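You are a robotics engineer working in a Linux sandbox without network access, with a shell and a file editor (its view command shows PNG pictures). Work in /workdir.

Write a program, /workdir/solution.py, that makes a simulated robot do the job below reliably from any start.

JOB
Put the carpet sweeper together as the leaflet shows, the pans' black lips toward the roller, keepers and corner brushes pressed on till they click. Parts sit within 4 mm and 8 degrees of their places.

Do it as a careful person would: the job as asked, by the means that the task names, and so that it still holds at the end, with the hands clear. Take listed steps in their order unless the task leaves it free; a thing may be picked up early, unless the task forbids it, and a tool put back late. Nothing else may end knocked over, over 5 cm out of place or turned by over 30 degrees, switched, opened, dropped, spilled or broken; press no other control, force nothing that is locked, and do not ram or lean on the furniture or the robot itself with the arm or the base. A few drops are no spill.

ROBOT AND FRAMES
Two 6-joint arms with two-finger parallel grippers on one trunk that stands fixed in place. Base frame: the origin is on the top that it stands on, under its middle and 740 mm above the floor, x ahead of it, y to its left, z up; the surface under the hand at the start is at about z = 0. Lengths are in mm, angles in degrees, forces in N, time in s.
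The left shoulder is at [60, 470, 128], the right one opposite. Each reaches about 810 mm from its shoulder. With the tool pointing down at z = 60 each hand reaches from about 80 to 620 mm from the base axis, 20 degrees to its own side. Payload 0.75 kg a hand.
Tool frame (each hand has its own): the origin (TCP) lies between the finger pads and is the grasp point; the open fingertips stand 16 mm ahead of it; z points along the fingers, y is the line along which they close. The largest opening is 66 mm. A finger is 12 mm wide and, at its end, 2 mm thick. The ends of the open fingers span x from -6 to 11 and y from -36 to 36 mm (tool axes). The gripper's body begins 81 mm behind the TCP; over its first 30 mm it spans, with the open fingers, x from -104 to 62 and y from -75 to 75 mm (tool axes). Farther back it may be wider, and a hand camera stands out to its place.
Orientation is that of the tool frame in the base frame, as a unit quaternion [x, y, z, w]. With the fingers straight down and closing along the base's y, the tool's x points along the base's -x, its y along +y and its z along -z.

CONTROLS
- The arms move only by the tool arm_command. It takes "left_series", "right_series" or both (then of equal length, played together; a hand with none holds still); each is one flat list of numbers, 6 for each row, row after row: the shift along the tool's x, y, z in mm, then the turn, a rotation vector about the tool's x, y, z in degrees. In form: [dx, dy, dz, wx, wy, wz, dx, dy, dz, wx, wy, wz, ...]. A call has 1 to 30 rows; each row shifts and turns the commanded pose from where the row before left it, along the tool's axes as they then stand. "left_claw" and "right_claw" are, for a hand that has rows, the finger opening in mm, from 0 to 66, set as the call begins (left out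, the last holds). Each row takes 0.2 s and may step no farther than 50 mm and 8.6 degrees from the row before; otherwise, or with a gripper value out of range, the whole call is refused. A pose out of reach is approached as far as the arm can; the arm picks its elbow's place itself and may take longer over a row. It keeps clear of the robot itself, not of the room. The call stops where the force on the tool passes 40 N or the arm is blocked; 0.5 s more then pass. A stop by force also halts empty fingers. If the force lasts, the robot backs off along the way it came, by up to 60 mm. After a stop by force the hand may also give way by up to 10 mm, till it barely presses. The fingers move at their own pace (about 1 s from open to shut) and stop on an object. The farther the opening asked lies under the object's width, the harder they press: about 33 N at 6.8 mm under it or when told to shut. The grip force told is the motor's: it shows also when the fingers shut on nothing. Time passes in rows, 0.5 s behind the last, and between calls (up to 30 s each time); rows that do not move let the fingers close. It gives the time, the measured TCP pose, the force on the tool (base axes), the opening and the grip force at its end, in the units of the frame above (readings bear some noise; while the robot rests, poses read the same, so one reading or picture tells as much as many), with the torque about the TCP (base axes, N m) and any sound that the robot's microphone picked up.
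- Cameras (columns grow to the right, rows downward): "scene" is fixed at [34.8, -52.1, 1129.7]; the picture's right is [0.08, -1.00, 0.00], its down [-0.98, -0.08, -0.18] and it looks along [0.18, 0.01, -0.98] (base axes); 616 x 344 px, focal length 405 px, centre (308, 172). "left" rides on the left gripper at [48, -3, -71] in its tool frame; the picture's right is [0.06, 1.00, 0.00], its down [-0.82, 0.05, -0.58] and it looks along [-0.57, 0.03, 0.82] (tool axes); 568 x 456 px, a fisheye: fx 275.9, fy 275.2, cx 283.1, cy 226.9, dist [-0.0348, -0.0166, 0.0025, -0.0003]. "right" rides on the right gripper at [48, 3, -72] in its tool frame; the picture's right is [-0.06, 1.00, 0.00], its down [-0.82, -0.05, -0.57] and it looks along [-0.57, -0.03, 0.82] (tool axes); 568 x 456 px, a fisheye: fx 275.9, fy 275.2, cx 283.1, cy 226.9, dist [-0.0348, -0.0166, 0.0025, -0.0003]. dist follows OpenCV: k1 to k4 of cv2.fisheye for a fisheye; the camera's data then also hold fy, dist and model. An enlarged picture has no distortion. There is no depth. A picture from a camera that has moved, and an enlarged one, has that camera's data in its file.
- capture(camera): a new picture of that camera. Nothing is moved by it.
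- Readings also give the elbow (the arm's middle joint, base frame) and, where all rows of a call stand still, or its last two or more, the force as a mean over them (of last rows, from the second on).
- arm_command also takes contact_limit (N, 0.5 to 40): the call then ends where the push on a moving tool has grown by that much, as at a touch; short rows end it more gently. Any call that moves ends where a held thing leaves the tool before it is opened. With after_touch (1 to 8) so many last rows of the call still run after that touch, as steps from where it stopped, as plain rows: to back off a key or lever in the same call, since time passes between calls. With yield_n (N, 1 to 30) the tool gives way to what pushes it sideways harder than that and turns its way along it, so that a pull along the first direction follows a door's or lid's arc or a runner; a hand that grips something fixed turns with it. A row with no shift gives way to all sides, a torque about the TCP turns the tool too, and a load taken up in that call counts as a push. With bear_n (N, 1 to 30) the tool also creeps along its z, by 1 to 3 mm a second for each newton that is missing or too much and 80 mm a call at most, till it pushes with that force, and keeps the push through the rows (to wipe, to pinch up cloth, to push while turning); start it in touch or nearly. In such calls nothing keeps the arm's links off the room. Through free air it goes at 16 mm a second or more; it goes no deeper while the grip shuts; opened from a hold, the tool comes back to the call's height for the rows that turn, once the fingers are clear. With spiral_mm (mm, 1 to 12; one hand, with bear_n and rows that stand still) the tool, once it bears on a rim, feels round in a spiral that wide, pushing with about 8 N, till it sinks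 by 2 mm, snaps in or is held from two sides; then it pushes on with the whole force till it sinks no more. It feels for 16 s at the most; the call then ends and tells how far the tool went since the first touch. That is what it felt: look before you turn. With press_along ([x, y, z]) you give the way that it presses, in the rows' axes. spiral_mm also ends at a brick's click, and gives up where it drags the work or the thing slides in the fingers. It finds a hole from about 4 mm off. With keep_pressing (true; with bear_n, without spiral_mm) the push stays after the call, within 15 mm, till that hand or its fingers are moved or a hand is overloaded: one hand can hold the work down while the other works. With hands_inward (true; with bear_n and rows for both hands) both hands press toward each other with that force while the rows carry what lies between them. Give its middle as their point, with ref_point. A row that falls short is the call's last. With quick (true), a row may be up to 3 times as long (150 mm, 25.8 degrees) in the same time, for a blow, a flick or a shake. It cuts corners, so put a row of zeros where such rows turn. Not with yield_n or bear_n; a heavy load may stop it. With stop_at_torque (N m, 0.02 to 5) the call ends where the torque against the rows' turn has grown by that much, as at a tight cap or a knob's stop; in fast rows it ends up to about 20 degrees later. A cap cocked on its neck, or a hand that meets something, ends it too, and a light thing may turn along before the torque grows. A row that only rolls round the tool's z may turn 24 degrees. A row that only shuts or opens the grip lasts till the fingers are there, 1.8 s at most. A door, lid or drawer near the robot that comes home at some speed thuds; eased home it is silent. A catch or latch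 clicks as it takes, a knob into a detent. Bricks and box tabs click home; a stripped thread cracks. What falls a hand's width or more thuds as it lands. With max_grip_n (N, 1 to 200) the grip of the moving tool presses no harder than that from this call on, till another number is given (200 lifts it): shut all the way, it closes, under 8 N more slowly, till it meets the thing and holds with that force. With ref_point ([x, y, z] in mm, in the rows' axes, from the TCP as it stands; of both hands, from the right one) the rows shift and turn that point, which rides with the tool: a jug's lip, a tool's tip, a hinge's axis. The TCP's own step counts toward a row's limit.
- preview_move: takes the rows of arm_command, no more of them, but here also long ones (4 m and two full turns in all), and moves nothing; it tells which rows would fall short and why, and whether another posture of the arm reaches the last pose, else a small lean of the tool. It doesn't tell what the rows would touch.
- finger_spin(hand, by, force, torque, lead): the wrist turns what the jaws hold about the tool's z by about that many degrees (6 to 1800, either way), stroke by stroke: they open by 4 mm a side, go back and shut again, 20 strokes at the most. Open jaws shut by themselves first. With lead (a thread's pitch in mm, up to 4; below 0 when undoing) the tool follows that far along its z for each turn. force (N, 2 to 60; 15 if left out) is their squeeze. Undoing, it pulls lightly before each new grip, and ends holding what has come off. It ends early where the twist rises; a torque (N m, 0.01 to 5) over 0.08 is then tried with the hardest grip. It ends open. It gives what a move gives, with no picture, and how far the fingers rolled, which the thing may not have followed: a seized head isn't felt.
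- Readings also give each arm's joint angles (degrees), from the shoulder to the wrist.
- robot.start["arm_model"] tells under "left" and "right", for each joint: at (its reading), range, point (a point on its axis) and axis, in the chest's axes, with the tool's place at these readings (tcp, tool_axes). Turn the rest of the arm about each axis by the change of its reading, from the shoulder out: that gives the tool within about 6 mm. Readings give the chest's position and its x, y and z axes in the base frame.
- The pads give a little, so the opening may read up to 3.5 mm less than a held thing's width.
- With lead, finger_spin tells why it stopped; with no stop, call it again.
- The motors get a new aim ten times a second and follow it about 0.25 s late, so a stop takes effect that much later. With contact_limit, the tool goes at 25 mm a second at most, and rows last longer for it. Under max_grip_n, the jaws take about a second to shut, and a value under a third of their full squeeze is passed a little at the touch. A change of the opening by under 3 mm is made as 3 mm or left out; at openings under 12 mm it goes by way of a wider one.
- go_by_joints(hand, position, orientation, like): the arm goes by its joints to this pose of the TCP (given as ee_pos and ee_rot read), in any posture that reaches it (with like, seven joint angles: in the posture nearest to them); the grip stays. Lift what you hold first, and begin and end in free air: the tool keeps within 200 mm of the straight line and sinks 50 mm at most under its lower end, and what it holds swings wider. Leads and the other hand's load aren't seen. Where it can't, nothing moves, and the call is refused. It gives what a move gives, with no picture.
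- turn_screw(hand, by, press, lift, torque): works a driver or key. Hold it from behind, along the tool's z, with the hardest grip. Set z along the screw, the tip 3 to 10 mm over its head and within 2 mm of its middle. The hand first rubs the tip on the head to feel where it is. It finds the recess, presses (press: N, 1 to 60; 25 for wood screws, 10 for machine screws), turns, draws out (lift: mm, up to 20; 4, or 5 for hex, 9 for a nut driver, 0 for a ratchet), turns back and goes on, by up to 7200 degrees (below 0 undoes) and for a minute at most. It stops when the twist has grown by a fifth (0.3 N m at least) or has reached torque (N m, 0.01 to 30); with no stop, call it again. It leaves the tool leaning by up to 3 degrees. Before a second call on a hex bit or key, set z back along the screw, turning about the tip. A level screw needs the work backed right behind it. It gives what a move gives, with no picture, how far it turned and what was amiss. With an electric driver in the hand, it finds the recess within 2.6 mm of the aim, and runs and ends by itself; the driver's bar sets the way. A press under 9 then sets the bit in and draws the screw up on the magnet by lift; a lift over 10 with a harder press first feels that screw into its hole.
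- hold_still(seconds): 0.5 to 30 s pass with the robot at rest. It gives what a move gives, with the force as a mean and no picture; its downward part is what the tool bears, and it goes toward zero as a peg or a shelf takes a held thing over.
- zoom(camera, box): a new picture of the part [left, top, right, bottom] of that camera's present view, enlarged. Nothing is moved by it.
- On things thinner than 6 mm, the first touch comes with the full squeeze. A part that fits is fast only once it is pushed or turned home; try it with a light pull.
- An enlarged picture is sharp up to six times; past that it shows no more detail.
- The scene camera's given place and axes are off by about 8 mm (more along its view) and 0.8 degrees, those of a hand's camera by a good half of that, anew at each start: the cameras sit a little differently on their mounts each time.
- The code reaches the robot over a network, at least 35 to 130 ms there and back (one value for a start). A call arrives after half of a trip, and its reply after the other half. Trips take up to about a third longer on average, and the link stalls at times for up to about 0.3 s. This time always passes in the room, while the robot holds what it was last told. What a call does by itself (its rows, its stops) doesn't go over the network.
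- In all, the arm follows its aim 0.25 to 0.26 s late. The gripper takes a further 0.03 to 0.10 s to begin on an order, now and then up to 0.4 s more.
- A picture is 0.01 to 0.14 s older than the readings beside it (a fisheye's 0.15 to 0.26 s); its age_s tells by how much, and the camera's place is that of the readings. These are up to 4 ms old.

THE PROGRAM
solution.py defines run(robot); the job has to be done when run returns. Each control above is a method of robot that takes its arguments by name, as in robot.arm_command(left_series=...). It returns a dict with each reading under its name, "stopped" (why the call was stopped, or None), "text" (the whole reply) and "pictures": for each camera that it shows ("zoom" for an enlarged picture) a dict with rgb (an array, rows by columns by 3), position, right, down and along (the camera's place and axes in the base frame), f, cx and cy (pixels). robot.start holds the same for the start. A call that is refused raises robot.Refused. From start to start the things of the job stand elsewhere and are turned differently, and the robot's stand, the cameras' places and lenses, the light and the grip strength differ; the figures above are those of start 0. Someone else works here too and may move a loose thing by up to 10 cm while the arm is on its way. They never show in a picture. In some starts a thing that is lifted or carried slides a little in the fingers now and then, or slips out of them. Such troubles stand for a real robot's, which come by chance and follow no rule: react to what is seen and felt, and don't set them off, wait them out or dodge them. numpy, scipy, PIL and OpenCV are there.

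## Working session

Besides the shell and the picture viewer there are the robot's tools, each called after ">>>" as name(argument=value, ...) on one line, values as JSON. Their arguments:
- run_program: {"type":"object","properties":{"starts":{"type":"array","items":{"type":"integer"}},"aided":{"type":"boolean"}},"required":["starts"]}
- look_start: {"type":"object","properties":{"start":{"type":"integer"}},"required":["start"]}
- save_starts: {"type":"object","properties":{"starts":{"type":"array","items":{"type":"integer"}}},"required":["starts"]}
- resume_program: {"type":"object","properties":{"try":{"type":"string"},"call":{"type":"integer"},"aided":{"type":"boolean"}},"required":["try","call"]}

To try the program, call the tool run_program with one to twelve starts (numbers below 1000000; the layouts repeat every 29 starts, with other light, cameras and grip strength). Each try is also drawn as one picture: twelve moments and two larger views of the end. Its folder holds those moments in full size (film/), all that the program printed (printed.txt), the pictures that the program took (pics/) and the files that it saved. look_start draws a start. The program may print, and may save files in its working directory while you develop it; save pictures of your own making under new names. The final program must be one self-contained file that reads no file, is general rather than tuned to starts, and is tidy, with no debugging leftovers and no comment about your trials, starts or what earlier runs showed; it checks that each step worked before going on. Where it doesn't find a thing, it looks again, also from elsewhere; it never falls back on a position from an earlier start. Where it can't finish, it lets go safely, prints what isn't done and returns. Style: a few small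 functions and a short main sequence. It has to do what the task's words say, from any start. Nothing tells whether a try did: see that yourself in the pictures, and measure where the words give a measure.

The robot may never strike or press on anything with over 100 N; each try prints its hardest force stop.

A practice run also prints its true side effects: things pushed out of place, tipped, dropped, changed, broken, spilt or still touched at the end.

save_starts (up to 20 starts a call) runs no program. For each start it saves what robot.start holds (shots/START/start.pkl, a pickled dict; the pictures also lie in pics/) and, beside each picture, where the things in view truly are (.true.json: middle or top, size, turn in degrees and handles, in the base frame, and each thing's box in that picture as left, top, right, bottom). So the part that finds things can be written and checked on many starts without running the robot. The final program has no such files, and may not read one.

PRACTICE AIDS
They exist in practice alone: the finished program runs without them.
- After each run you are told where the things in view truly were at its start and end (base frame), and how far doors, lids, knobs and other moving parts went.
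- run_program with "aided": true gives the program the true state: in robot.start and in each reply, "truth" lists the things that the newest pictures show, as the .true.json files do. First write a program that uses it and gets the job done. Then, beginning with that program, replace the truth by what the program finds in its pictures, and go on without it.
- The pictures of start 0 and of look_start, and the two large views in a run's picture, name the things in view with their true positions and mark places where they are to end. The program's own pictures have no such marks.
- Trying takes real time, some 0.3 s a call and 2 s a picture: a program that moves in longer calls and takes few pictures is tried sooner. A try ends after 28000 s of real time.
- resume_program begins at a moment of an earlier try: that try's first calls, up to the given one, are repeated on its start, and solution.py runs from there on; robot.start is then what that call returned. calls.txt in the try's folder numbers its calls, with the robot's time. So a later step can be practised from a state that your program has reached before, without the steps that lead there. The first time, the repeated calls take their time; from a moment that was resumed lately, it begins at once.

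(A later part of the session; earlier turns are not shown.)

```bash
cd /workdir; ls; ls dev; wc -l dev/p*.py; cat dev/p1_geom.py dev/p2_shapes.py
```

```text
dev
out
pics
runs
shots
solution.py
start0
__pycache__
base0.py
build.sh
col.py
exp.py
kin0.py
lib.py
m_f.py
m_h.py
m_h2.py
m_h3.py
m_p.py
meas.py
mont.py
p1_geom.py
p2_shapes.py
p3_vision.py
p4_kin.py
p5_arm.py
p6_cal.py
rect0.py
t1.py
t10.py
t11.py
t12.py
t13.py
t2.py
t3.py
t4.py
t5.py
t6.py
t7.py
t8.py
t9.py
viz.py
  136 dev/p1_geom.py
   30 dev/p2_shapes.py
  231 dev/p3_vision.py
   56 dev/p4_kin.py
  106 dev/p5_arm.py
   62 dev/p6_cal.py
  621 total
import itertools

import cv2
import numpy as np
from scipy import ndimage
from scipy.optimize import least_squares
from scipy.spatial import ConvexHull
from scipy.spatial.transform import Rotation

RNG = np.random.default_rng(0)
UP = np.array([0.0, 0.0, 1.0])


# ---------------------------------------------------------------- poses (4 x 4; mm, degrees)

def frame(p=(0, 0, 0), R=None):
    T = np.eye(4)
    T[:3, 3] = p
    if R is not None:
        T[:3, :3] = R
    return T


def turn(x=0.0, y=0.0, z=0.0):
    return frame(R=Rotation.from_rotvec([x, y, z], degrees=True).as_matrix())


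def shift(x=0.0, y=0.0, z=0.0):
    return frame((x, y, z))


def step(v):
    """The pose change made of a shift and a rotation vector."""
    return shift(*v[:3]) @ turn(*v[3:])


def unstep(T):
    return np.r_[T[:3, 3], Rotation.from_matrix(T[:3, :3]).as_rotvec(degrees=True)]


def inv(T):
    return frame(-T[:3, :3].T @ T[:3, 3], T[:3, :3].T)


def apply(T, points):
    return np.asarray(points, float) @ T[:3, :3].T + T[:3, 3]


def norm(v):
    return np.linalg.norm(v, axis=-1)


def unit(v):
    return v / np.maximum(norm(v), 1e-9)[..., None]


def heading(v):
    return np.degrees(np.arctan2(v[1], v[0]))


def wrap(angle, period=360.0):
    return (angle + period / 2) % period - period / 2


# ---------------------------------------------------------------- shapes made of convex solids

def box(xs, ys, zs):
    return np.array(list(itertools.product(xs, ys, zs)), float)


def rod(axis, profile, sides=24):
    """A solid of revolution; the profile lists (place along the axis, radius)."""
    angles = np.arange(sides) * 2 * np.pi / sides
    points = [(r * np.cos(a), r * np.sin(a), h) for h, r in profile for a in angles]
    return np.roll(points, axis + 1, axis=1)


def mirrored(*solids):
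    """Each solid in all four quadrants (once where it is symmetric itself)."""
    found = {}
    for points, sx, sy in itertools.product(solids, (1, -1), (1, -1)):
        copy = points * [sx, sy, 1]
        found[frozenset(map(tuple, copy.round(3)))] = copy
    return list(found.values())


class Shape:
    """Solids by colour, with points along their edges to be matched in pictures."""

    def __init__(self, spacing=3.0, **solids):
        planes, edges, self.solids = [], [], []
        for colour, group in solids.items():
            for points in group:
                hull = ConvexHull(points)
                planes.append(np.unique(hull.equations.round(5), axis=0))
                edges += [(*e, colour) for e in self.edges_of(hull, spacing)]
                self.solids.append(points)
        self.planes = np.vstack(planes)
        self.first = np.cumsum([0] + [len(p) for p in planes[:-1]])
        self.p, self.t, self.a, self.b, self.colour = map(np.array, zip(*edges))
        p, a, b = self.p, self.a, self.b
        inward_a, inward_b = unit(a * (a * b).sum(1)[:, None] - b), unit(b * (a * b).sum(1)[:, None] - a)
        self.keep(~self.contains(p + 0.1 * a + 0.3 * inward_a) & ~self.contains(p + 0.1 * b + 0.3 * inward_b))

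    def keep(self, which):
        self.p, self.t, self.a, self.b, self.colour = (v[which] for v in (self.p, self.t, self.a, self.b, self.colour))
        self.sharp = (self.a * self.b).sum(1) < 0.9

    @staticmethod
    def edges_of(hull, spacing):
        for i, j in zip(np.repeat(np.arange(len(hull.simplices)), 3), hull.neighbors.ravel()):
            a, b = hull.equations[i, :3], hull.equations[j, :3]
            if i < j and a @ b < 0.9999:
                p, q = hull.points[np.intersect1d(hull.simplices[i], hull.simplices[j])]
                n = max(1, int(norm(q - p) / spacing))
                for f in (np.arange(n) + 0.5) / n:
                    yield p + f * (q - p), unit(q - p), a, b

    def distance(self, points):
        """Roughly how far points lie outside the shape (below 0 inside)."""
        height = points @ self.planes[:, :3].T + self.planes[:, 3]
        return np.maximum.reduceat(height, self.first, axis=1).min(1)

    def contains(self, points):
        return self.distance(points) < 0

    def hides(self, points, eye, margin=0.0):
        """Whether the shape stands between the eye and each of the points."""
        h0 = (points + 0.6 * unit(eye - points)) @ self.planes[:, :3].T + self.planes[:, 3] - margin
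        h1 = self.planes[:, :3] @ eye + self.planes[:, 3] - margin
        slope = h1 - h0
        slope[np.abs(slope) < 1e-9] = 1e-9
        cross = -h0 / slope
        enter = np.maximum.reduceat(np.where(slope < 0, cross, 0), self.first, axis=1)
        leave = np.minimum.reduceat(np.where(slope > 0, cross, 1), self.first, axis=1)
        return (np.maximum(enter, 0) < np.minimum(leave, 1)).any(1)


# ---------------------------------------------------------------- the things (z up; origin: see each)

def tooth(x0, x1, ys, z0, bevel0=1.4, bevel1=1.4):
    """A piece of the housing's wall between two slots with bevelled mouths."""
    return np.vstack([box((x0, x1), ys, (z0, 41.4)), box((x0 + bevel0, x1 - bevel1), ys, (44,))])


def make_housing():
    """Origin on the table under its middle; x along the rails, y along the roller."""
    rail, wall = (84, 96), (126, 130)
    return Shape(4.0, red=mirrored(
        box((-110, 110), (-130, 130), (0, 4)), box((105.5, 110), (-126, 126), (4, 43.6)),
        box((-110, 110), wall, (4, 33)), tooth(-48.4, 48.4, wall, 33), tooth(55.6, 110, wall, 33, bevel1=0),
        box((-105.5, 105.5), rail, (4, 25.6)), box((-27, 27), rail, (25.6, 34.8)), box((33, 105.5), rail, (25.6, 33)),
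        tooth(3.6, 27, rail, 34.8), tooth(33, 48.4, rail, 33), tooth(55.6, 76.8, rail, 33),
        tooth(83.4, 105.5, rail, 33, bevel1=0),
        box((76.8, 83.4), (84, 86.6), (33, 42.2)), box((76.8, 83.4), (93.5, 96), (33, 42.2)),
        box((82.5, 105.5), (96, 126), (4, 37.1)), rod(2, [(37.1, 3.5), (45.9, 3.5), (47.3, 2.3)], 8) + [92.5, 111, 0]),
        rubber=mirrored(box((110, 114), (-120, 120), (8, 20))))


HOUSING = make_housing()

# In the tool's axes, with the gripper shut: the end of one finger, and all of it.
FINGER_END = np.vstack([box((-1.7, 8.6), (0.1, 0.2), (16,)), box((-13.9, 16), (3.2, 15), (-20,))])
FINGER = Shape(50, dark=[np.vstack([FINGER_END, box((-26, 33), (4, 29), (-55,))])])
MIRROR = np.diag([1.0, -1.0, 1.0, 1.0])
OPEN = 66.0
```

```bash
cd /workdir; cat dev/p3_vision.py dev/p4_kin.py
```

```text
# ---------------------------------------------------------------- pictures

WOOD = np.array([0.14, -0.23])  # log red / green and log blue / green of the table top


def ramp(x, low, high):
    return np.clip((x - low) / (high - low), 0, 1)


class View:
    """One picture, with the pose of its camera and maps of how much each pixel has of a colour."""

    def __init__(self, picture):
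        self.rgb = picture["rgb"]
        self.size = np.array(self.rgb.shape[1::-1])
        self.f = np.array([picture["f"], picture.get("fy", picture["f"])])
        self.centre = np.array([picture["cx"], picture["cy"]]) - 0.5
        self.dist = picture.get("dist")
        u, _, v = np.linalg.svd(np.array([picture["right"], picture["down"], picture["along"]]).T)
        self.pose = frame(picture["position"], u @ v)
        smooth = cv2.GaussianBlur(self.rgb.astype(np.float32), (0, 0), 0.8)
        self.tone = np.log(smooth + 25)
        log = np.log(smooth + 4)
        a, b, self.light = log[..., 0] - log[..., 1], log[..., 2] - log[..., 1], log[..., 1]
        wood = (self.light > 4.6) & (smooth.max(2) < 250) & (a > 0) & (a < 0.3) & (b < -0.12) & (b > -0.45)
        self.wood_share = wood.mean()
        self.a, self.b, self.cast, self.hidden, self.maps = a, b, np.zeros(2), [], {}
        if wood.any():
            self.balance(np.array([np.median(a[wood]), np.median(b[wood])]) - WOOD)

    def balance(self, cast):
        self.a += self.cast[0] - cast[0]
        self.b += self.cast[1] - cast[1]
        self.cast = cast

    def colour(self, name):
        if name not in self.maps:
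            self.maps[name] = self.colour_map(name).astype(np.float32)
        return self.maps[name]

    def colour_map(self, name):
        a, b, light = self.a, self.b, self.light
        if name == "red":
            return ramp(a + 0.6 * b, 0.08, 0.3)
        if name == "yellow":
            return ramp(-b - 0.8 * a, 0.2, 0.4) * ramp(light, 4.0, 4.5) * ramp(a, -0.15, -0.05)
        if name == "blue":
            return ramp(b - a, 0.3, 0.6)
        if name == "green":
            return ramp(-a - b, 0.25, 0.5) * ramp(-a, 0.03, 0.15)
        if name == "white":
            return ramp(light, 4.3, 5.5) * ramp(np.hypot(a, b), 0.25, 0.1)
        return ramp(light, 4.7, 3.9) * ramp(a, 0.5, 0.25)

    def project(self, points):
        """Pixels of points given in the camera's own axes."""
        if self.dist is None:
            return points[:, :2] / np.maximum(points[:, 2:], 1) * self.f + self.centre
        r = np.maximum(norm(points[:, :2]), 1e-9)
        angle = np.arctan2(r, points[:, 2])
        bent = np.minimum(angle, 1.4)
        radius = angle * np.polyval([*self.dist[::-1], 1], bent ** 2)
        return points[:, :2] * (radius / r)[:, None] * self.f + self.centre

    def pixels(self, points):
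        return self.project(apply(inv(self.pose), points))

    def rays(self, pixels):
        """Directions in the base frame in which pixels look."""
        xy = (np.asarray(pixels, float) - self.centre) / self.f
        if self.dist is None:
            return unit(np.c_[xy, np.ones(len(xy))]) @ self.pose[:3, :3].T
        angle = radius = norm(xy)
        for _ in range(6):
            angle = radius / np.polyval([*self.dist[::-1], 1], np.minimum(angle, 1.4) ** 2)
        return np.c_[unit(xy) * np.sin(angle)[:, None], np.cos(angle)] @ self.pose[:3, :3].T

    def on_level(self, pixels, z):
        rays, eye = self.rays(pixels), self.pose[:3, 3]
        return eye + rays * ((z - eye[2]) / np.minimum(rays[:, 2], -1e-3))[:, None]

    def shows(self, pixels, border=4):
        inside = ((pixels > border) & (pixels < self.size - 1 - border)).all(1)
        return inside if self.dist is None else inside & (norm(pixels - self.centre) < 280 - border)


def sample(image, pixels):
    pixels = pixels.astype(np.float32)
    return cv2.remap(image, pixels[..., 0], pixels[..., 1], cv2.INTER_LINEAR, borderMode=cv2.BORDER_REPLICATE)


# ---------------------------------------------------------------- fitting a shape to pictures

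class Edges:
    """Those edge points of a shape at a pose that a view shows, and how they move with the pose."""

    def __init__(self, shape, pose, view, others):
        self.view = view
        eye = apply(inv(pose), view.pose[:3, 3])
        sight = unit(eye - shape.p)
        face_a, face_b = (sight * shape.a).sum(1), (sight * shape.b).sum(1)
        keep = np.where(shape.sharp, np.maximum(face_a, face_b) > 0.08, face_a * face_b < 0)
        keep &= view.shows(view.pixels(apply(pose, shape.p)))
        i = np.flatnonzero(keep)
        i = i[::len(i) // 900 + 1]
        i = i[~shape.hides(shape.p[i], eye)]
        for other, at, margin in others + view.hidden:
            i = i[~other.hides(apply(inv(at) @ pose, shape.p[i]), apply(inv(at), view.pose[:3, 3]), margin)]
        self.points, self.colour = shape.p[i], shape.colour[i]
        self.crease = np.minimum(face_a[i], face_b[i]) > 0.08
        up = pose[2, :3]
        a_leads = np.where(self.crease, (shape.a[i] - shape.b[i]) @ up > 0, face_a[i] > face_b[i])[:, None]
        main, second = np.where(a_leads, shape.a[i], shape.b[i]), np.where(a_leads, shape.b[i], shape.a[i])
        self.lit = self.crease & ((main - second) @ up > 0.45)
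        outward = unit(np.cross(shape.t[i], sight[i]))
        along_main = main * (main * second).sum(1)[:, None] - second
        outward *= -np.sign((outward * along_main).sum(1))[:, None]
        self.outline = ~self.crease & ~shape.hides(self.points + 1.5 * outward - 400 * sight[i], eye)
        self.move(pose)
        along = unit(view.pixels(apply(pose, self.points + 0.1 * shape.t[i])) - self.px)
        self.normal = along[:, ::-1] * [1, -1]
        out = view.pixels(apply(pose, self.points + 0.1 * outward)) - self.px
        self.normal *= np.sign((self.normal * out).sum(1))[:, None]

    def move(self, pose):
        to_camera = inv(self.view.pose) @ pose
        self.px = self.view.project(apply(to_camera, self.points))
        moved = [self.view.project(apply(to_camera @ nudge, self.points)) for nudge in NUDGES]
        self.flow = (np.stack(moved, -1) - self.px[..., None]) / 0.01

    def across(self):
        return np.einsum("nk,nkj->nj", self.normal, self.flow)

    def outline_score(self, changes, blur):
        """For each change of pose, how well the shape's colours end along its outline."""
        total = np.zeros(len(changes))
        chosen = np.flatnonzero(self.outline)
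        chosen = chosen[::len(chosen) // 150 + 1]
        for name in set(self.colour[chosen]) - {"rubber", "steel"}:
            i = chosen[self.colour[chosen] == name]
            key = name, blur
            if key not in self.view.maps:
                self.view.maps[key] = cv2.GaussianBlur(self.view.colour(name), (0, 0), blur)
            px = self.px[i] + np.einsum("nkj,mj->mnk", self.flow[i], changes, optimize=True)
            gap = self.normal[i] * blur
            total += (sample(self.view.maps[key], px - gap) - sample(self.view.maps[key], px + gap)).sum(1)
        return total / max(len(chosen), 1)

    def find_steps(self, reach):
        """Along each normal: where the picture changes as that edge would make it, and how clearly."""
        self.offsets = np.arange(-reach - 2, reach + 2.1, 0.5)
        line = self.px[:, None] + self.normal[:, None] * self.offsets[:, None]
        side = self.normal[:, None, ::-1] * [1.5, -1.5]
        tone = sum(sample(self.view.tone, line + k * side) for k in (-1, 0, 1)) / 3
        change = np.gradient(tone, axis=1) * 2
        steep = norm(change)
        member = np.ones_like(steep)
        for name in set(self.colour) - {"rubber", "steel"}:
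            member[self.colour == name] = sample(self.view.colour(name), line[self.colour == name])
        inner, outer = np.roll(member, 3, 1), np.roll(member, -3, 1)
        weight = steep / (steep + 0.06) * ramp(steep, 0.015, 0.035) * (0.3 + 0.7 * ramp(inner, 0, 0.6))
        weight *= np.where(self.outline[:, None] & (inner < outer - 0.05), 0.2, 1)
        weight *= np.where(self.lit[:, None] & (change.sum(2) > 0), 0.3, 1)
        before, after = np.roll(steep, 1, 1), np.roll(steep, -1, 1)
        self.weight = weight * (steep >= before) * (steep > after) * (np.abs(self.offsets) <= reach)
        self.place = self.offsets + 0.25 * (before - after) / np.minimum(before - 2 * steep + after, -1e-6)

    def step_score(self, changes, blur):
        near = np.exp(-0.5 * ((self.offsets[:, None] - self.offsets) / blur) ** 2).astype(np.float32)
        i = np.arange(len(self.px))[::len(self.px) // 300 + 1]
        table = (self.weight[i, None, :] * near).max(2)
        index = np.rint((changes @ self.across()[i].T - self.offsets[0]) * 2).astype(int)
        return table[np.arange(len(i)), index.clip(0, len(self.offsets) - 1)].mean(1)

    def nearest_steps(self, change, width):
        miss = self.place - (self.across() @ change)[:, None]
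        weight = self.weight * np.exp(-0.5 * (miss / width) ** 2)
        rows, best = np.arange(len(miss)), weight.argmax(1)
        return self.place[rows, best], weight[rows, best]


NUDGES = [step(0.01 * v) for v in np.eye(6)]


def search(score, edge_sets, mean, spread, prior, blurs):
    """Narrows a cloud of pose changes down on the best score; the picture is blurred to match the cloud."""
    across = np.vstack([e.across() for e in edge_sets])
    cov = np.diag(spread ** 2)
    for _ in range(8):
        cloud = RNG.multivariate_normal(mean, cov, 500, method="eigh")
        width = np.sqrt(np.median(np.einsum("ni,ij,nj->n", across, cov, across)))
        blur = min(blurs, key=lambda b: abs(np.log(2.5 * b / max(width, 0.1))))
        value = sum(score(e, cloud, blur) for e in edge_sets) - 0.004 * (((cloud - prior[0]) / prior[1]) ** 2).sum(1)
        best = cloud[np.argsort(-value)[:40]]
        mean, cov = best.mean(0), 0.85 * np.cov(best.T) + 0.15 * cov
    return mean


def fit(shape, guess, spread, views, others=(), rough=True):
    """The pose near the guess at which the shape matches the views, and the share of its edges that are found.

    The spread tells how far the guess may be off, along and about the shape's axes."""
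    spread, others, pose = np.asarray(spread, float), list(others), guess

    def look():
        return [e for e in (Edges(shape, pose, view, others) for view in views) if len(e.px) >= 8]

    for scale in (1.0, 0.4) if rough else ():
        sets = [e for e in look() if e.outline.sum() >= 8]
        if sets:
            prior = unstep(inv(pose) @ guess), spread
            pose = pose @ step(search(Edges.outline_score, sets, np.zeros(6), scale * spread, prior, (1.5, 3, 6, 12)))
    for reach in (7, 3):
        sets = look()
        if not sets:
            return guess, 0.0
        for e in sets:
            e.find_steps(reach)
        back, change = unstep(inv(pose) @ guess), np.zeros(6)
        across = np.vstack([e.across() for e in sets])
        if reach > 3:
            cloud = np.minimum(spread, 2.5 / np.sqrt((across ** 2).mean(0) + 1e-9))
            change = search(Edges.step_score, sets, change, cloud, (back, spread), (0.7, 1.2, 2))
        for width in (1.5, 1.2, 1.0, 0.8, 0.8):
            place, weight = map(np.concatenate, zip(*[e.nearest_steps(change, width) for e in sets]))
            weighted = across.T * weight
            change = np.linalg.solve(weighted @ across + np.diag(spread ** -2), weighted @ place + back / spread ** 2)
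        pose = pose @ step(change)
    return pose, float((weight > 0.15).sum() / max(len(weight), 20))


# ---------------------------------------------------------------- the arms' geometry

SIDE = {"left": 1, "right": -1}
UPPER, FORE, HAND = np.array([59.5, 0, 300.0]), 300.0, 199.7
LIMITS = np.array([[-170, -100, 22, -170, 12, -170], [170, 68, 174, 170, 122, 170]])


def shoulder(side):
    return np.array([60.0, 470.0 * SIDE[side], 128.0])


def links(side, q):
    """The frames behind each of the six joints; the last one is the tool's."""
    T, frames = frame(shoulder(side)), []
    for move in (turn(z=q[0]), turn(y=q[1]), frame(UPPER) @ turn(y=q[2]), shift(z=FORE) @ turn(z=q[3]),
                 turn(y=q[4]), turn(z=q[5]) @ shift(z=HAND)):
        T = T @ move
        frames.append(T)
    return frames


def forward(side, q):
    return links(side, q)[-1]


def joints_for(side, tool):
    """The joint angles (elbow up) for a tool pose; the arm is stretched if the pose lies too far out."""
    x, y, z = tool[:3, 3] - HAND * tool[:3, 2] - shoulder(side)
    out, upper, crank = np.hypot(x, y), norm(UPPER), np.arctan2(UPPER[0], UPPER[2])
    bend = np.arccos(np.clip((out ** 2 + z ** 2 - upper ** 2 - FORE ** 2) / (2 * upper * FORE), -1, 1))
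    lift = np.arctan2(out, z) - np.arctan2(FORE * np.sin(bend), upper + FORE * np.cos(bend)) - crank
    swing, lift, bend = np.degrees([np.arctan2(y, x), lift, bend + crank])
    R = (inv(turn(z=swing) @ turn(y=lift + bend)) @ tool)[:3, :3]
    wrist = np.arctan2(R[1, 2], R[0, 2]), np.arccos(np.clip(R[2, 2], -1, 1)), np.arctan2(R[2, 1], -R[2, 0])
    return np.r_[swing, lift, bend, np.degrees(wrist)]


def downward(p, yaw=0.0, pitch=0.0, roll=0.0):
    """A tool pose with the fingers down; at yaw 0 the camera is on the robot's side of them."""
    return frame(p) @ turn(z=yaw) @ turn(y=180) @ turn(y=pitch) @ turn(x=roll)


def reach_of(side, tool):
    return norm(tool[:3, 3] - HAND * tool[:3, 2] - shoulder(side))


def facing(side, target, depth, lean=0.0, sway=0.0, spin=0.0):
    """A tool pose from which the hand's camera sees a point, drawn back to where the arm reaches it."""
    outward = unit((target - shoulder(side)) * [1, 1, 0])
    pose = frame(target) @ turn(z=heading(outward)) @ turn(y=180 - lean) @ turn(x=sway) @ turn(z=spin)
    pose = pose @ shift(-15, 0, -depth)
    while reach_of(side, pose) > 560:
        pose[:3, 3] -= 5 * outward
    return pose
```

```bash
cd /workdir; cat dev/p5_arm.py dev/p6_cal.py; cat dev/exp.py; cat dev/viz.py; cat solution.py
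```

```text
# ---------------------------------------------------------------- moving an arm

class Setback(Exception):
    """A step did not come off; the reason is the message."""


class Arm:
    """One arm, spoken to in true poses: it makes up for the joints' offsets and friction."""

    def __init__(self, robot, side):
        self.robot, self.side, self.reading = robot, side, robot.start
        self.offsets, self.mount = np.zeros(6), np.zeros(6)
        first = View(robot.start["pictures"][side])
        self.camera, self.cast, self.wood_share = inv(self.read_pose()) @ first.pose, first.cast, first.wood_share
        self.command = self.read_pose()
        self.learnt = np.zeros((3, 6))
        self.heard = ""

    def read_pose(self):
        rotation = Rotation.from_quat(self.reading[self.side + "_ee_rot"]).as_matrix()
        return frame(self.reading[self.side + "_ee_pos"], rotation)

    def joints(self):
        return joints_for(self.side, self.read_pose()) + self.offsets

    def tool(self):
        return forward(self.side, self.joints())

    def opening(self):
        return self.reading[self.side + "_opening"]

    def eye(self, read_joints):
        return forward(self.side, read_joints + self.offsets) @ step(self.mount) @ self.camera

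    def look(self):
        view = View(self.robot.capture(camera=self.side)["pictures"][self.side])
        if view.wood_share > self.wood_share:
            self.cast, self.wood_share = view.cast, view.wood_share
        view.balance(self.cast)
        view.read_joints = joints_for(self.side, view.pose @ inv(self.camera))
        view.opening = self.opening()
        return self.place_view(view)

    def place_view(self, view):
        view.pose, view.tool = self.eye(view.read_joints), forward(self.side, view.read_joints + self.offsets)
        view.hidden = [(FINGER, view.tool @ side @ shift(y=view.opening / 2), 1.0) for side in (np.eye(4), MIRROR)]
        return view

    def aim(self, q, way):
        """The command that brings the joints to q, each going its way (1, -1, or 0 to stay stuck)."""
        out = norm(forward(self.side, q)[:2, 3] - shoulder(self.side)[:2])
        sag = np.array([0, -0.0024 * out, -0.5, 0, 0, 0])
        friction = np.array([0.22, 0.1 + 0.0013 * out, 0.6, 0.22, 0.25, 0.3])
        learnt = np.where(way == 0, self.learnt[1:].mean(0), self.learnt[way, range(6)])
        return forward(self.side, q - self.offsets + sag + friction * way + learnt)

    def tie(self):
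        """Makes the command known, after a start or a stop."""
        self.command = self.read_pose()
        self.reading = self.robot.go_by_joints(hand=self.side, position=self.command[:3, 3].tolist(),
                                               orientation=self.reading[self.side + "_ee_rot"])

    def send(self, poses, opening=None, **options):
        rows = []
        for pose in poses:
            change = unstep(inv(self.command) @ pose)
            pieces = int(max(norm(change[:3]) / 48, norm(change[3:]) / 8.3)) + 1
            for left in range(pieces, 0, -1):
                rows.append(unstep(inv(self.command) @ pose) / left)
                self.command = self.command @ step(rows[-1])
        if opening is not None:
            options[self.side + "_claw"] = float(opening)
        for i in range(0, len(rows), 30):
            series = {self.side + "_series": np.ravel(rows[i:i + 30]).tolist()}
            self.reading = self.robot.arm_command(**series, **options)
            if self.reading["stopped"]:
                self.command = self.read_pose()
                raise Setback(self.reading["stopped"])

    def follow(self, path, learn=True, rest=0, **options):
        """Moves through a list of joint angles."""
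        ways = np.diff([self.joints(), *path], axis=0)
        ways = (np.sign(ways) * (np.abs(ways) > 0.02)).astype(int)
        poses = [self.aim(q, way) for q, way in zip(path, ways)]
        self.send(poses + poses[-1:] * (1+(rest>0)) + [self.aim(path[-1], 0 * ways[-1])] * rest, **options)
        if learn:
            self.learnt[ways[-1], range(6)] += 0.25 * np.clip(path[-1] - self.joints(), -0.5, 0.5)

    def route(self, start, goal, pace=35.0):
        """Joint angles from pose to pose: straight if they are near, else swinging round the shoulder."""
        a, b = joints_for(self.side, start), joints_for(self.side, goal)
        length = norm(goal[:3, 3] - start[:3, 3])
        count = int(max(length / pace, np.abs(b - a).max() / 7)) + 1
        path = []
        for f in np.arange(1, count + 1) / count:
            pose = forward(self.side, a + f * (b - a))
            first = 0 if length < 150 else 2
            pose[first:3, 3] = (start + f * (goal - start))[first:3, 3]
            path.append(joints_for(self.side, pose))
        return path

    def move(self, *goals, pace=35.0, **options):
        poses = [self.tool(), *goals]
        self.follow([q for a, b in zip(poses, poses[1:]) for q in self.route(a, b, pace)], **options)


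# ---------------------------------------------------------------- calibration

def outlines(view, mask, z, least=12):
    """For each patch of a mask, its outline as it would lie on a level."""
    contours, _ = cv2.findContours(mask.astype(np.uint8), cv2.RETR_EXTERNAL, cv2.CHAIN_APPROX_NONE)
    return [view.on_level(c[:, 0], z) for c in contours if cv2.contourArea(c) >= least]


def rectangle(points):
    """Middle, heading of the long side, length and width of the smallest rectangle round points."""
    middle, (a, b), angle = cv2.minAreaRect(points[:, :2].astype(np.float32))
    return np.array(middle), angle + 90 * (b > a), max(a, b), min(a, b)


def find_housing(view):
    """The housing's pose in a view that shows a good part of it, or None."""
    best, best_share = None, 0.4
    for points in outlines(view, view.colour("red") > 0.5, 30, 300):
        middle, angle, length, width = rectangle(points)
        if 150 < length < 420 and 100 < middle[0] < 560 and abs(middle[1]) < 350:
            guess = shift(*middle) @ turn(z=wrap(angle, 90))
            pose, share = fit(HOUSING, guess, [25, 25, 12, 1.5, 1.5, 5], [view])
            if share > best_share:
                best, best_share = pose, share
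    return best


def fit_mount(arm, views):
    """Where the camera sits on the hand, from the open fingers' ends in its pictures."""
    end = FINGER_END + [0, OPEN / 2, 0]
    ends = Shape(1.0, dark=[end, end * [1, -1, 1]])
    ends.keep(ends.p[:, 2] > -19)
    for view in views:
        view.pose, view.hidden = arm.camera, []
    pose, share = max((fit(ends, np.eye(4), [5, 5, 5, 0.5, 0.5, 0.5], views) for _ in range(3)), key=lambda f: f[1])
    arm.mount = unstep(inv(pose))
    return pose, share


def solve_offsets(sightings, fingers, housing):
    """Sets the arms' offsets so that all sightings of the housing agree; gives its pose and their misses."""
    arms = list(fingers)

    def use(x):
        for arm, part in zip(arms, x[3:].reshape(-1, 12)):
            arm.offsets, arm.mount = part[:6], part[6:]
        return shift(*x[:2]) @ turn(z=x[2])

    def misses(x):
        back = inv(use(x))
        return np.array([unstep(back @ arm.eye(q) @ seen) * [1, 1, 1, 3, 3, 3] for arm, q, seen in sightings])

    def cost(x):
        return np.concatenate([misses(x).ravel() / 0.5] + [
            np.r_[arm.offsets / 3, arm.mount / [6, 6, 6, 0.6, 0.6, 0.6],
                  unstep(step(arm.mount) @ fingers[arm]) / [0.3, 0.2, 0.4, 0.7, 0.7, 0.4]] for arm in arms])

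    start = np.concatenate([housing[:2, 3], [heading(housing[:2, 0])]] + [np.r_[a.offsets, a.mount] for a in arms])
    x = least_squares(cost, start, loss="soft_l1", f_scale=2, max_nfev=15).x
    return use(x), norm(misses(x))
import sys; sys.path.insert(0,'/workdir/dev')
from lib import *
import pickle,time
class X:
    def __init__(s,robot):
        s.robot=robot; s.r=robot.start; s.log=[]; s.cmd={h:s.tool(h) for h in SIDE}
    def tool(s,h): return frame(s.r[h+'_ee_pos'],Rotation.from_quat(s.r[h+'_ee_rot']).as_matrix())
    def send(s,h,Ts,**k):
        rows=[]
        for T in Ts: rows+=[float(v) for v in unstep(inv(s.cmd[h])@T)]; s.cmd[h]=T
        while rows: s.r=s.robot.arm_command(**{h+'_series':rows[:180]},**k); rows=rows[180:]
        if s.r['stopped']: print(s.r['stopped'])
    def go(s,h,T,**k):
        T0=s.cmd[h]; a,b=joints_for(h,T0),joints_for(h,T)
        n=int(max(norm(T[:3,3]-T0[:3,3])/35,norm(unstep(inv(T0)@T)[3:])/6,abs(a-b).max()/6))+1
        s.send(h,[frame(T0[:3,3]+(T[:3,3]-T0[:3,3])*f,forward(h,a+(b-a)*f)[:3,:3]) for f in np.arange(1,n+1)/n][:-1]+[T,T],**k)
    def jump(s,h,T):
        s.r=s.robot.go_by_joints(hand=h,position=[float(v) for v in T[:3,3]],orientation=[float(v) for v in Rotation.from_matrix(T[:3,:3]).as_quat()]); s.cmd[h]=T
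    def rec(s,tag,h,cam=0,zoom=None):
        r=(s.robot.zoom(camera=cam,box=zoom) if zoom else s.robot.capture(camera=cam)) if cam else None
        s.log.append((tag,h,s.cmd[h],s.r,r))
    def save(s): pickle.dump((s.robot.start,s.log),open('log.pkl','wb'))
import cv2,numpy as np,pickle,json,os
from mont import mont
np.set_printoptions(precision=2,suppress=True,linewidth=200)
def loadpic(f):
    j=json.load(open(f.replace('.png','.json'))); j['rgb']=cv2.imread(f)[...,::-1].copy(); return j
def canvas(view,s=2):
    return cv2.resize(view.rgb[...,::-1],None,fx=s,fy=s,interpolation=cv2.INTER_CUBIC)
def dots(im,px,s=2,col=(0,255,0),r=1):
    for i,(u,v) in enumerate(px):
        if abs(u)<5000 and abs(v)<5000:
            c=col if isinstance(col,tuple) else tuple(int(x) for x in col[i])
            cv2.circle(im,(int(((u+.5)*s-.5)*16),int(((v+.5)*s-.5)*16)),int(r*16),c,-1,cv2.LINE_AA,4)
    return im
def overlay(lib,view,items,s=1.5,others=()):
    im=canvas(view,s)
    for k,(sh,T) in enumerate(items):
        e=lib.Edges(sh,T,view,[o for o in others if o[0] is not sh or not np.allclose(o[1],T)])
        if len(e.px): dots(im,e.px,s,np.where(e.outline[:,None],(0,255,0),(255,255,0)) if k==0 else (255,0,255),r=.6)
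    return im
import sys; sys.path.insert(0,'/workdir/dev')
from lib import *
import pickle
np.set_printoptions(precision=2,suppress=True,linewidth=200)
def run(robot):
    A={h:Arm(robot,h) for h in SIDE}; rng=np.random.default_rng(0); log=[]
    for h,s in SIDE.items(): A[h].tie(); A[h].move(downward([330,s*400,220]))
    h,s=('left',1) if robot.start['truth'][0]['centre'][1]>0 else ('right',-1); a=A[h]
    def err(G,T): return np.r_[apply(G,[0,0,30])-apply(T,[0,0,30]),unstep(G@inv(T))[5]]
    for k in range(32):
        G=downward([rng.uniform(230,380),s*rng.uniform(0,120),90],-s*rng.uniform(0,90)); rest=k//2%2
        a.move(shift(z=50)@downward([300,s*130,100],-s*40),shift(z=25)@G); a.move(G,pace=9,rest=rest); E=[err(G,a.tool())]
        for it in range(6):
            if norm(E[-1][:2])<.5 and abs(E[-1][3])<.25: break
            q=a.joints(); js=[0,2,5] if k%2==0 else [3,4,5]
            J=np.array([(E[-1]-err(G,forward(h,q+.1*v)))/.1 for v in np.eye(6)[js]]).T[[0,1,3]]
            dq=np.linalg.solve(J,E[-1][[0,1,3]]); dq[abs(dq)*np.r_[norm(J[:2,:2].T),1.6]<.3]=0; q[js]+=dq; a.follow([q],rest=rest)
            E.append(err(G,a.tool()))
        q=a.joints(); q[1]+=.8; a.follow([q],rest=rest); log.append((k,np.array(E),err(forward(h,q),a.tool()),a.learnt.copy()))
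    pickle.dump(log,open('log.pkl','wb'))
```

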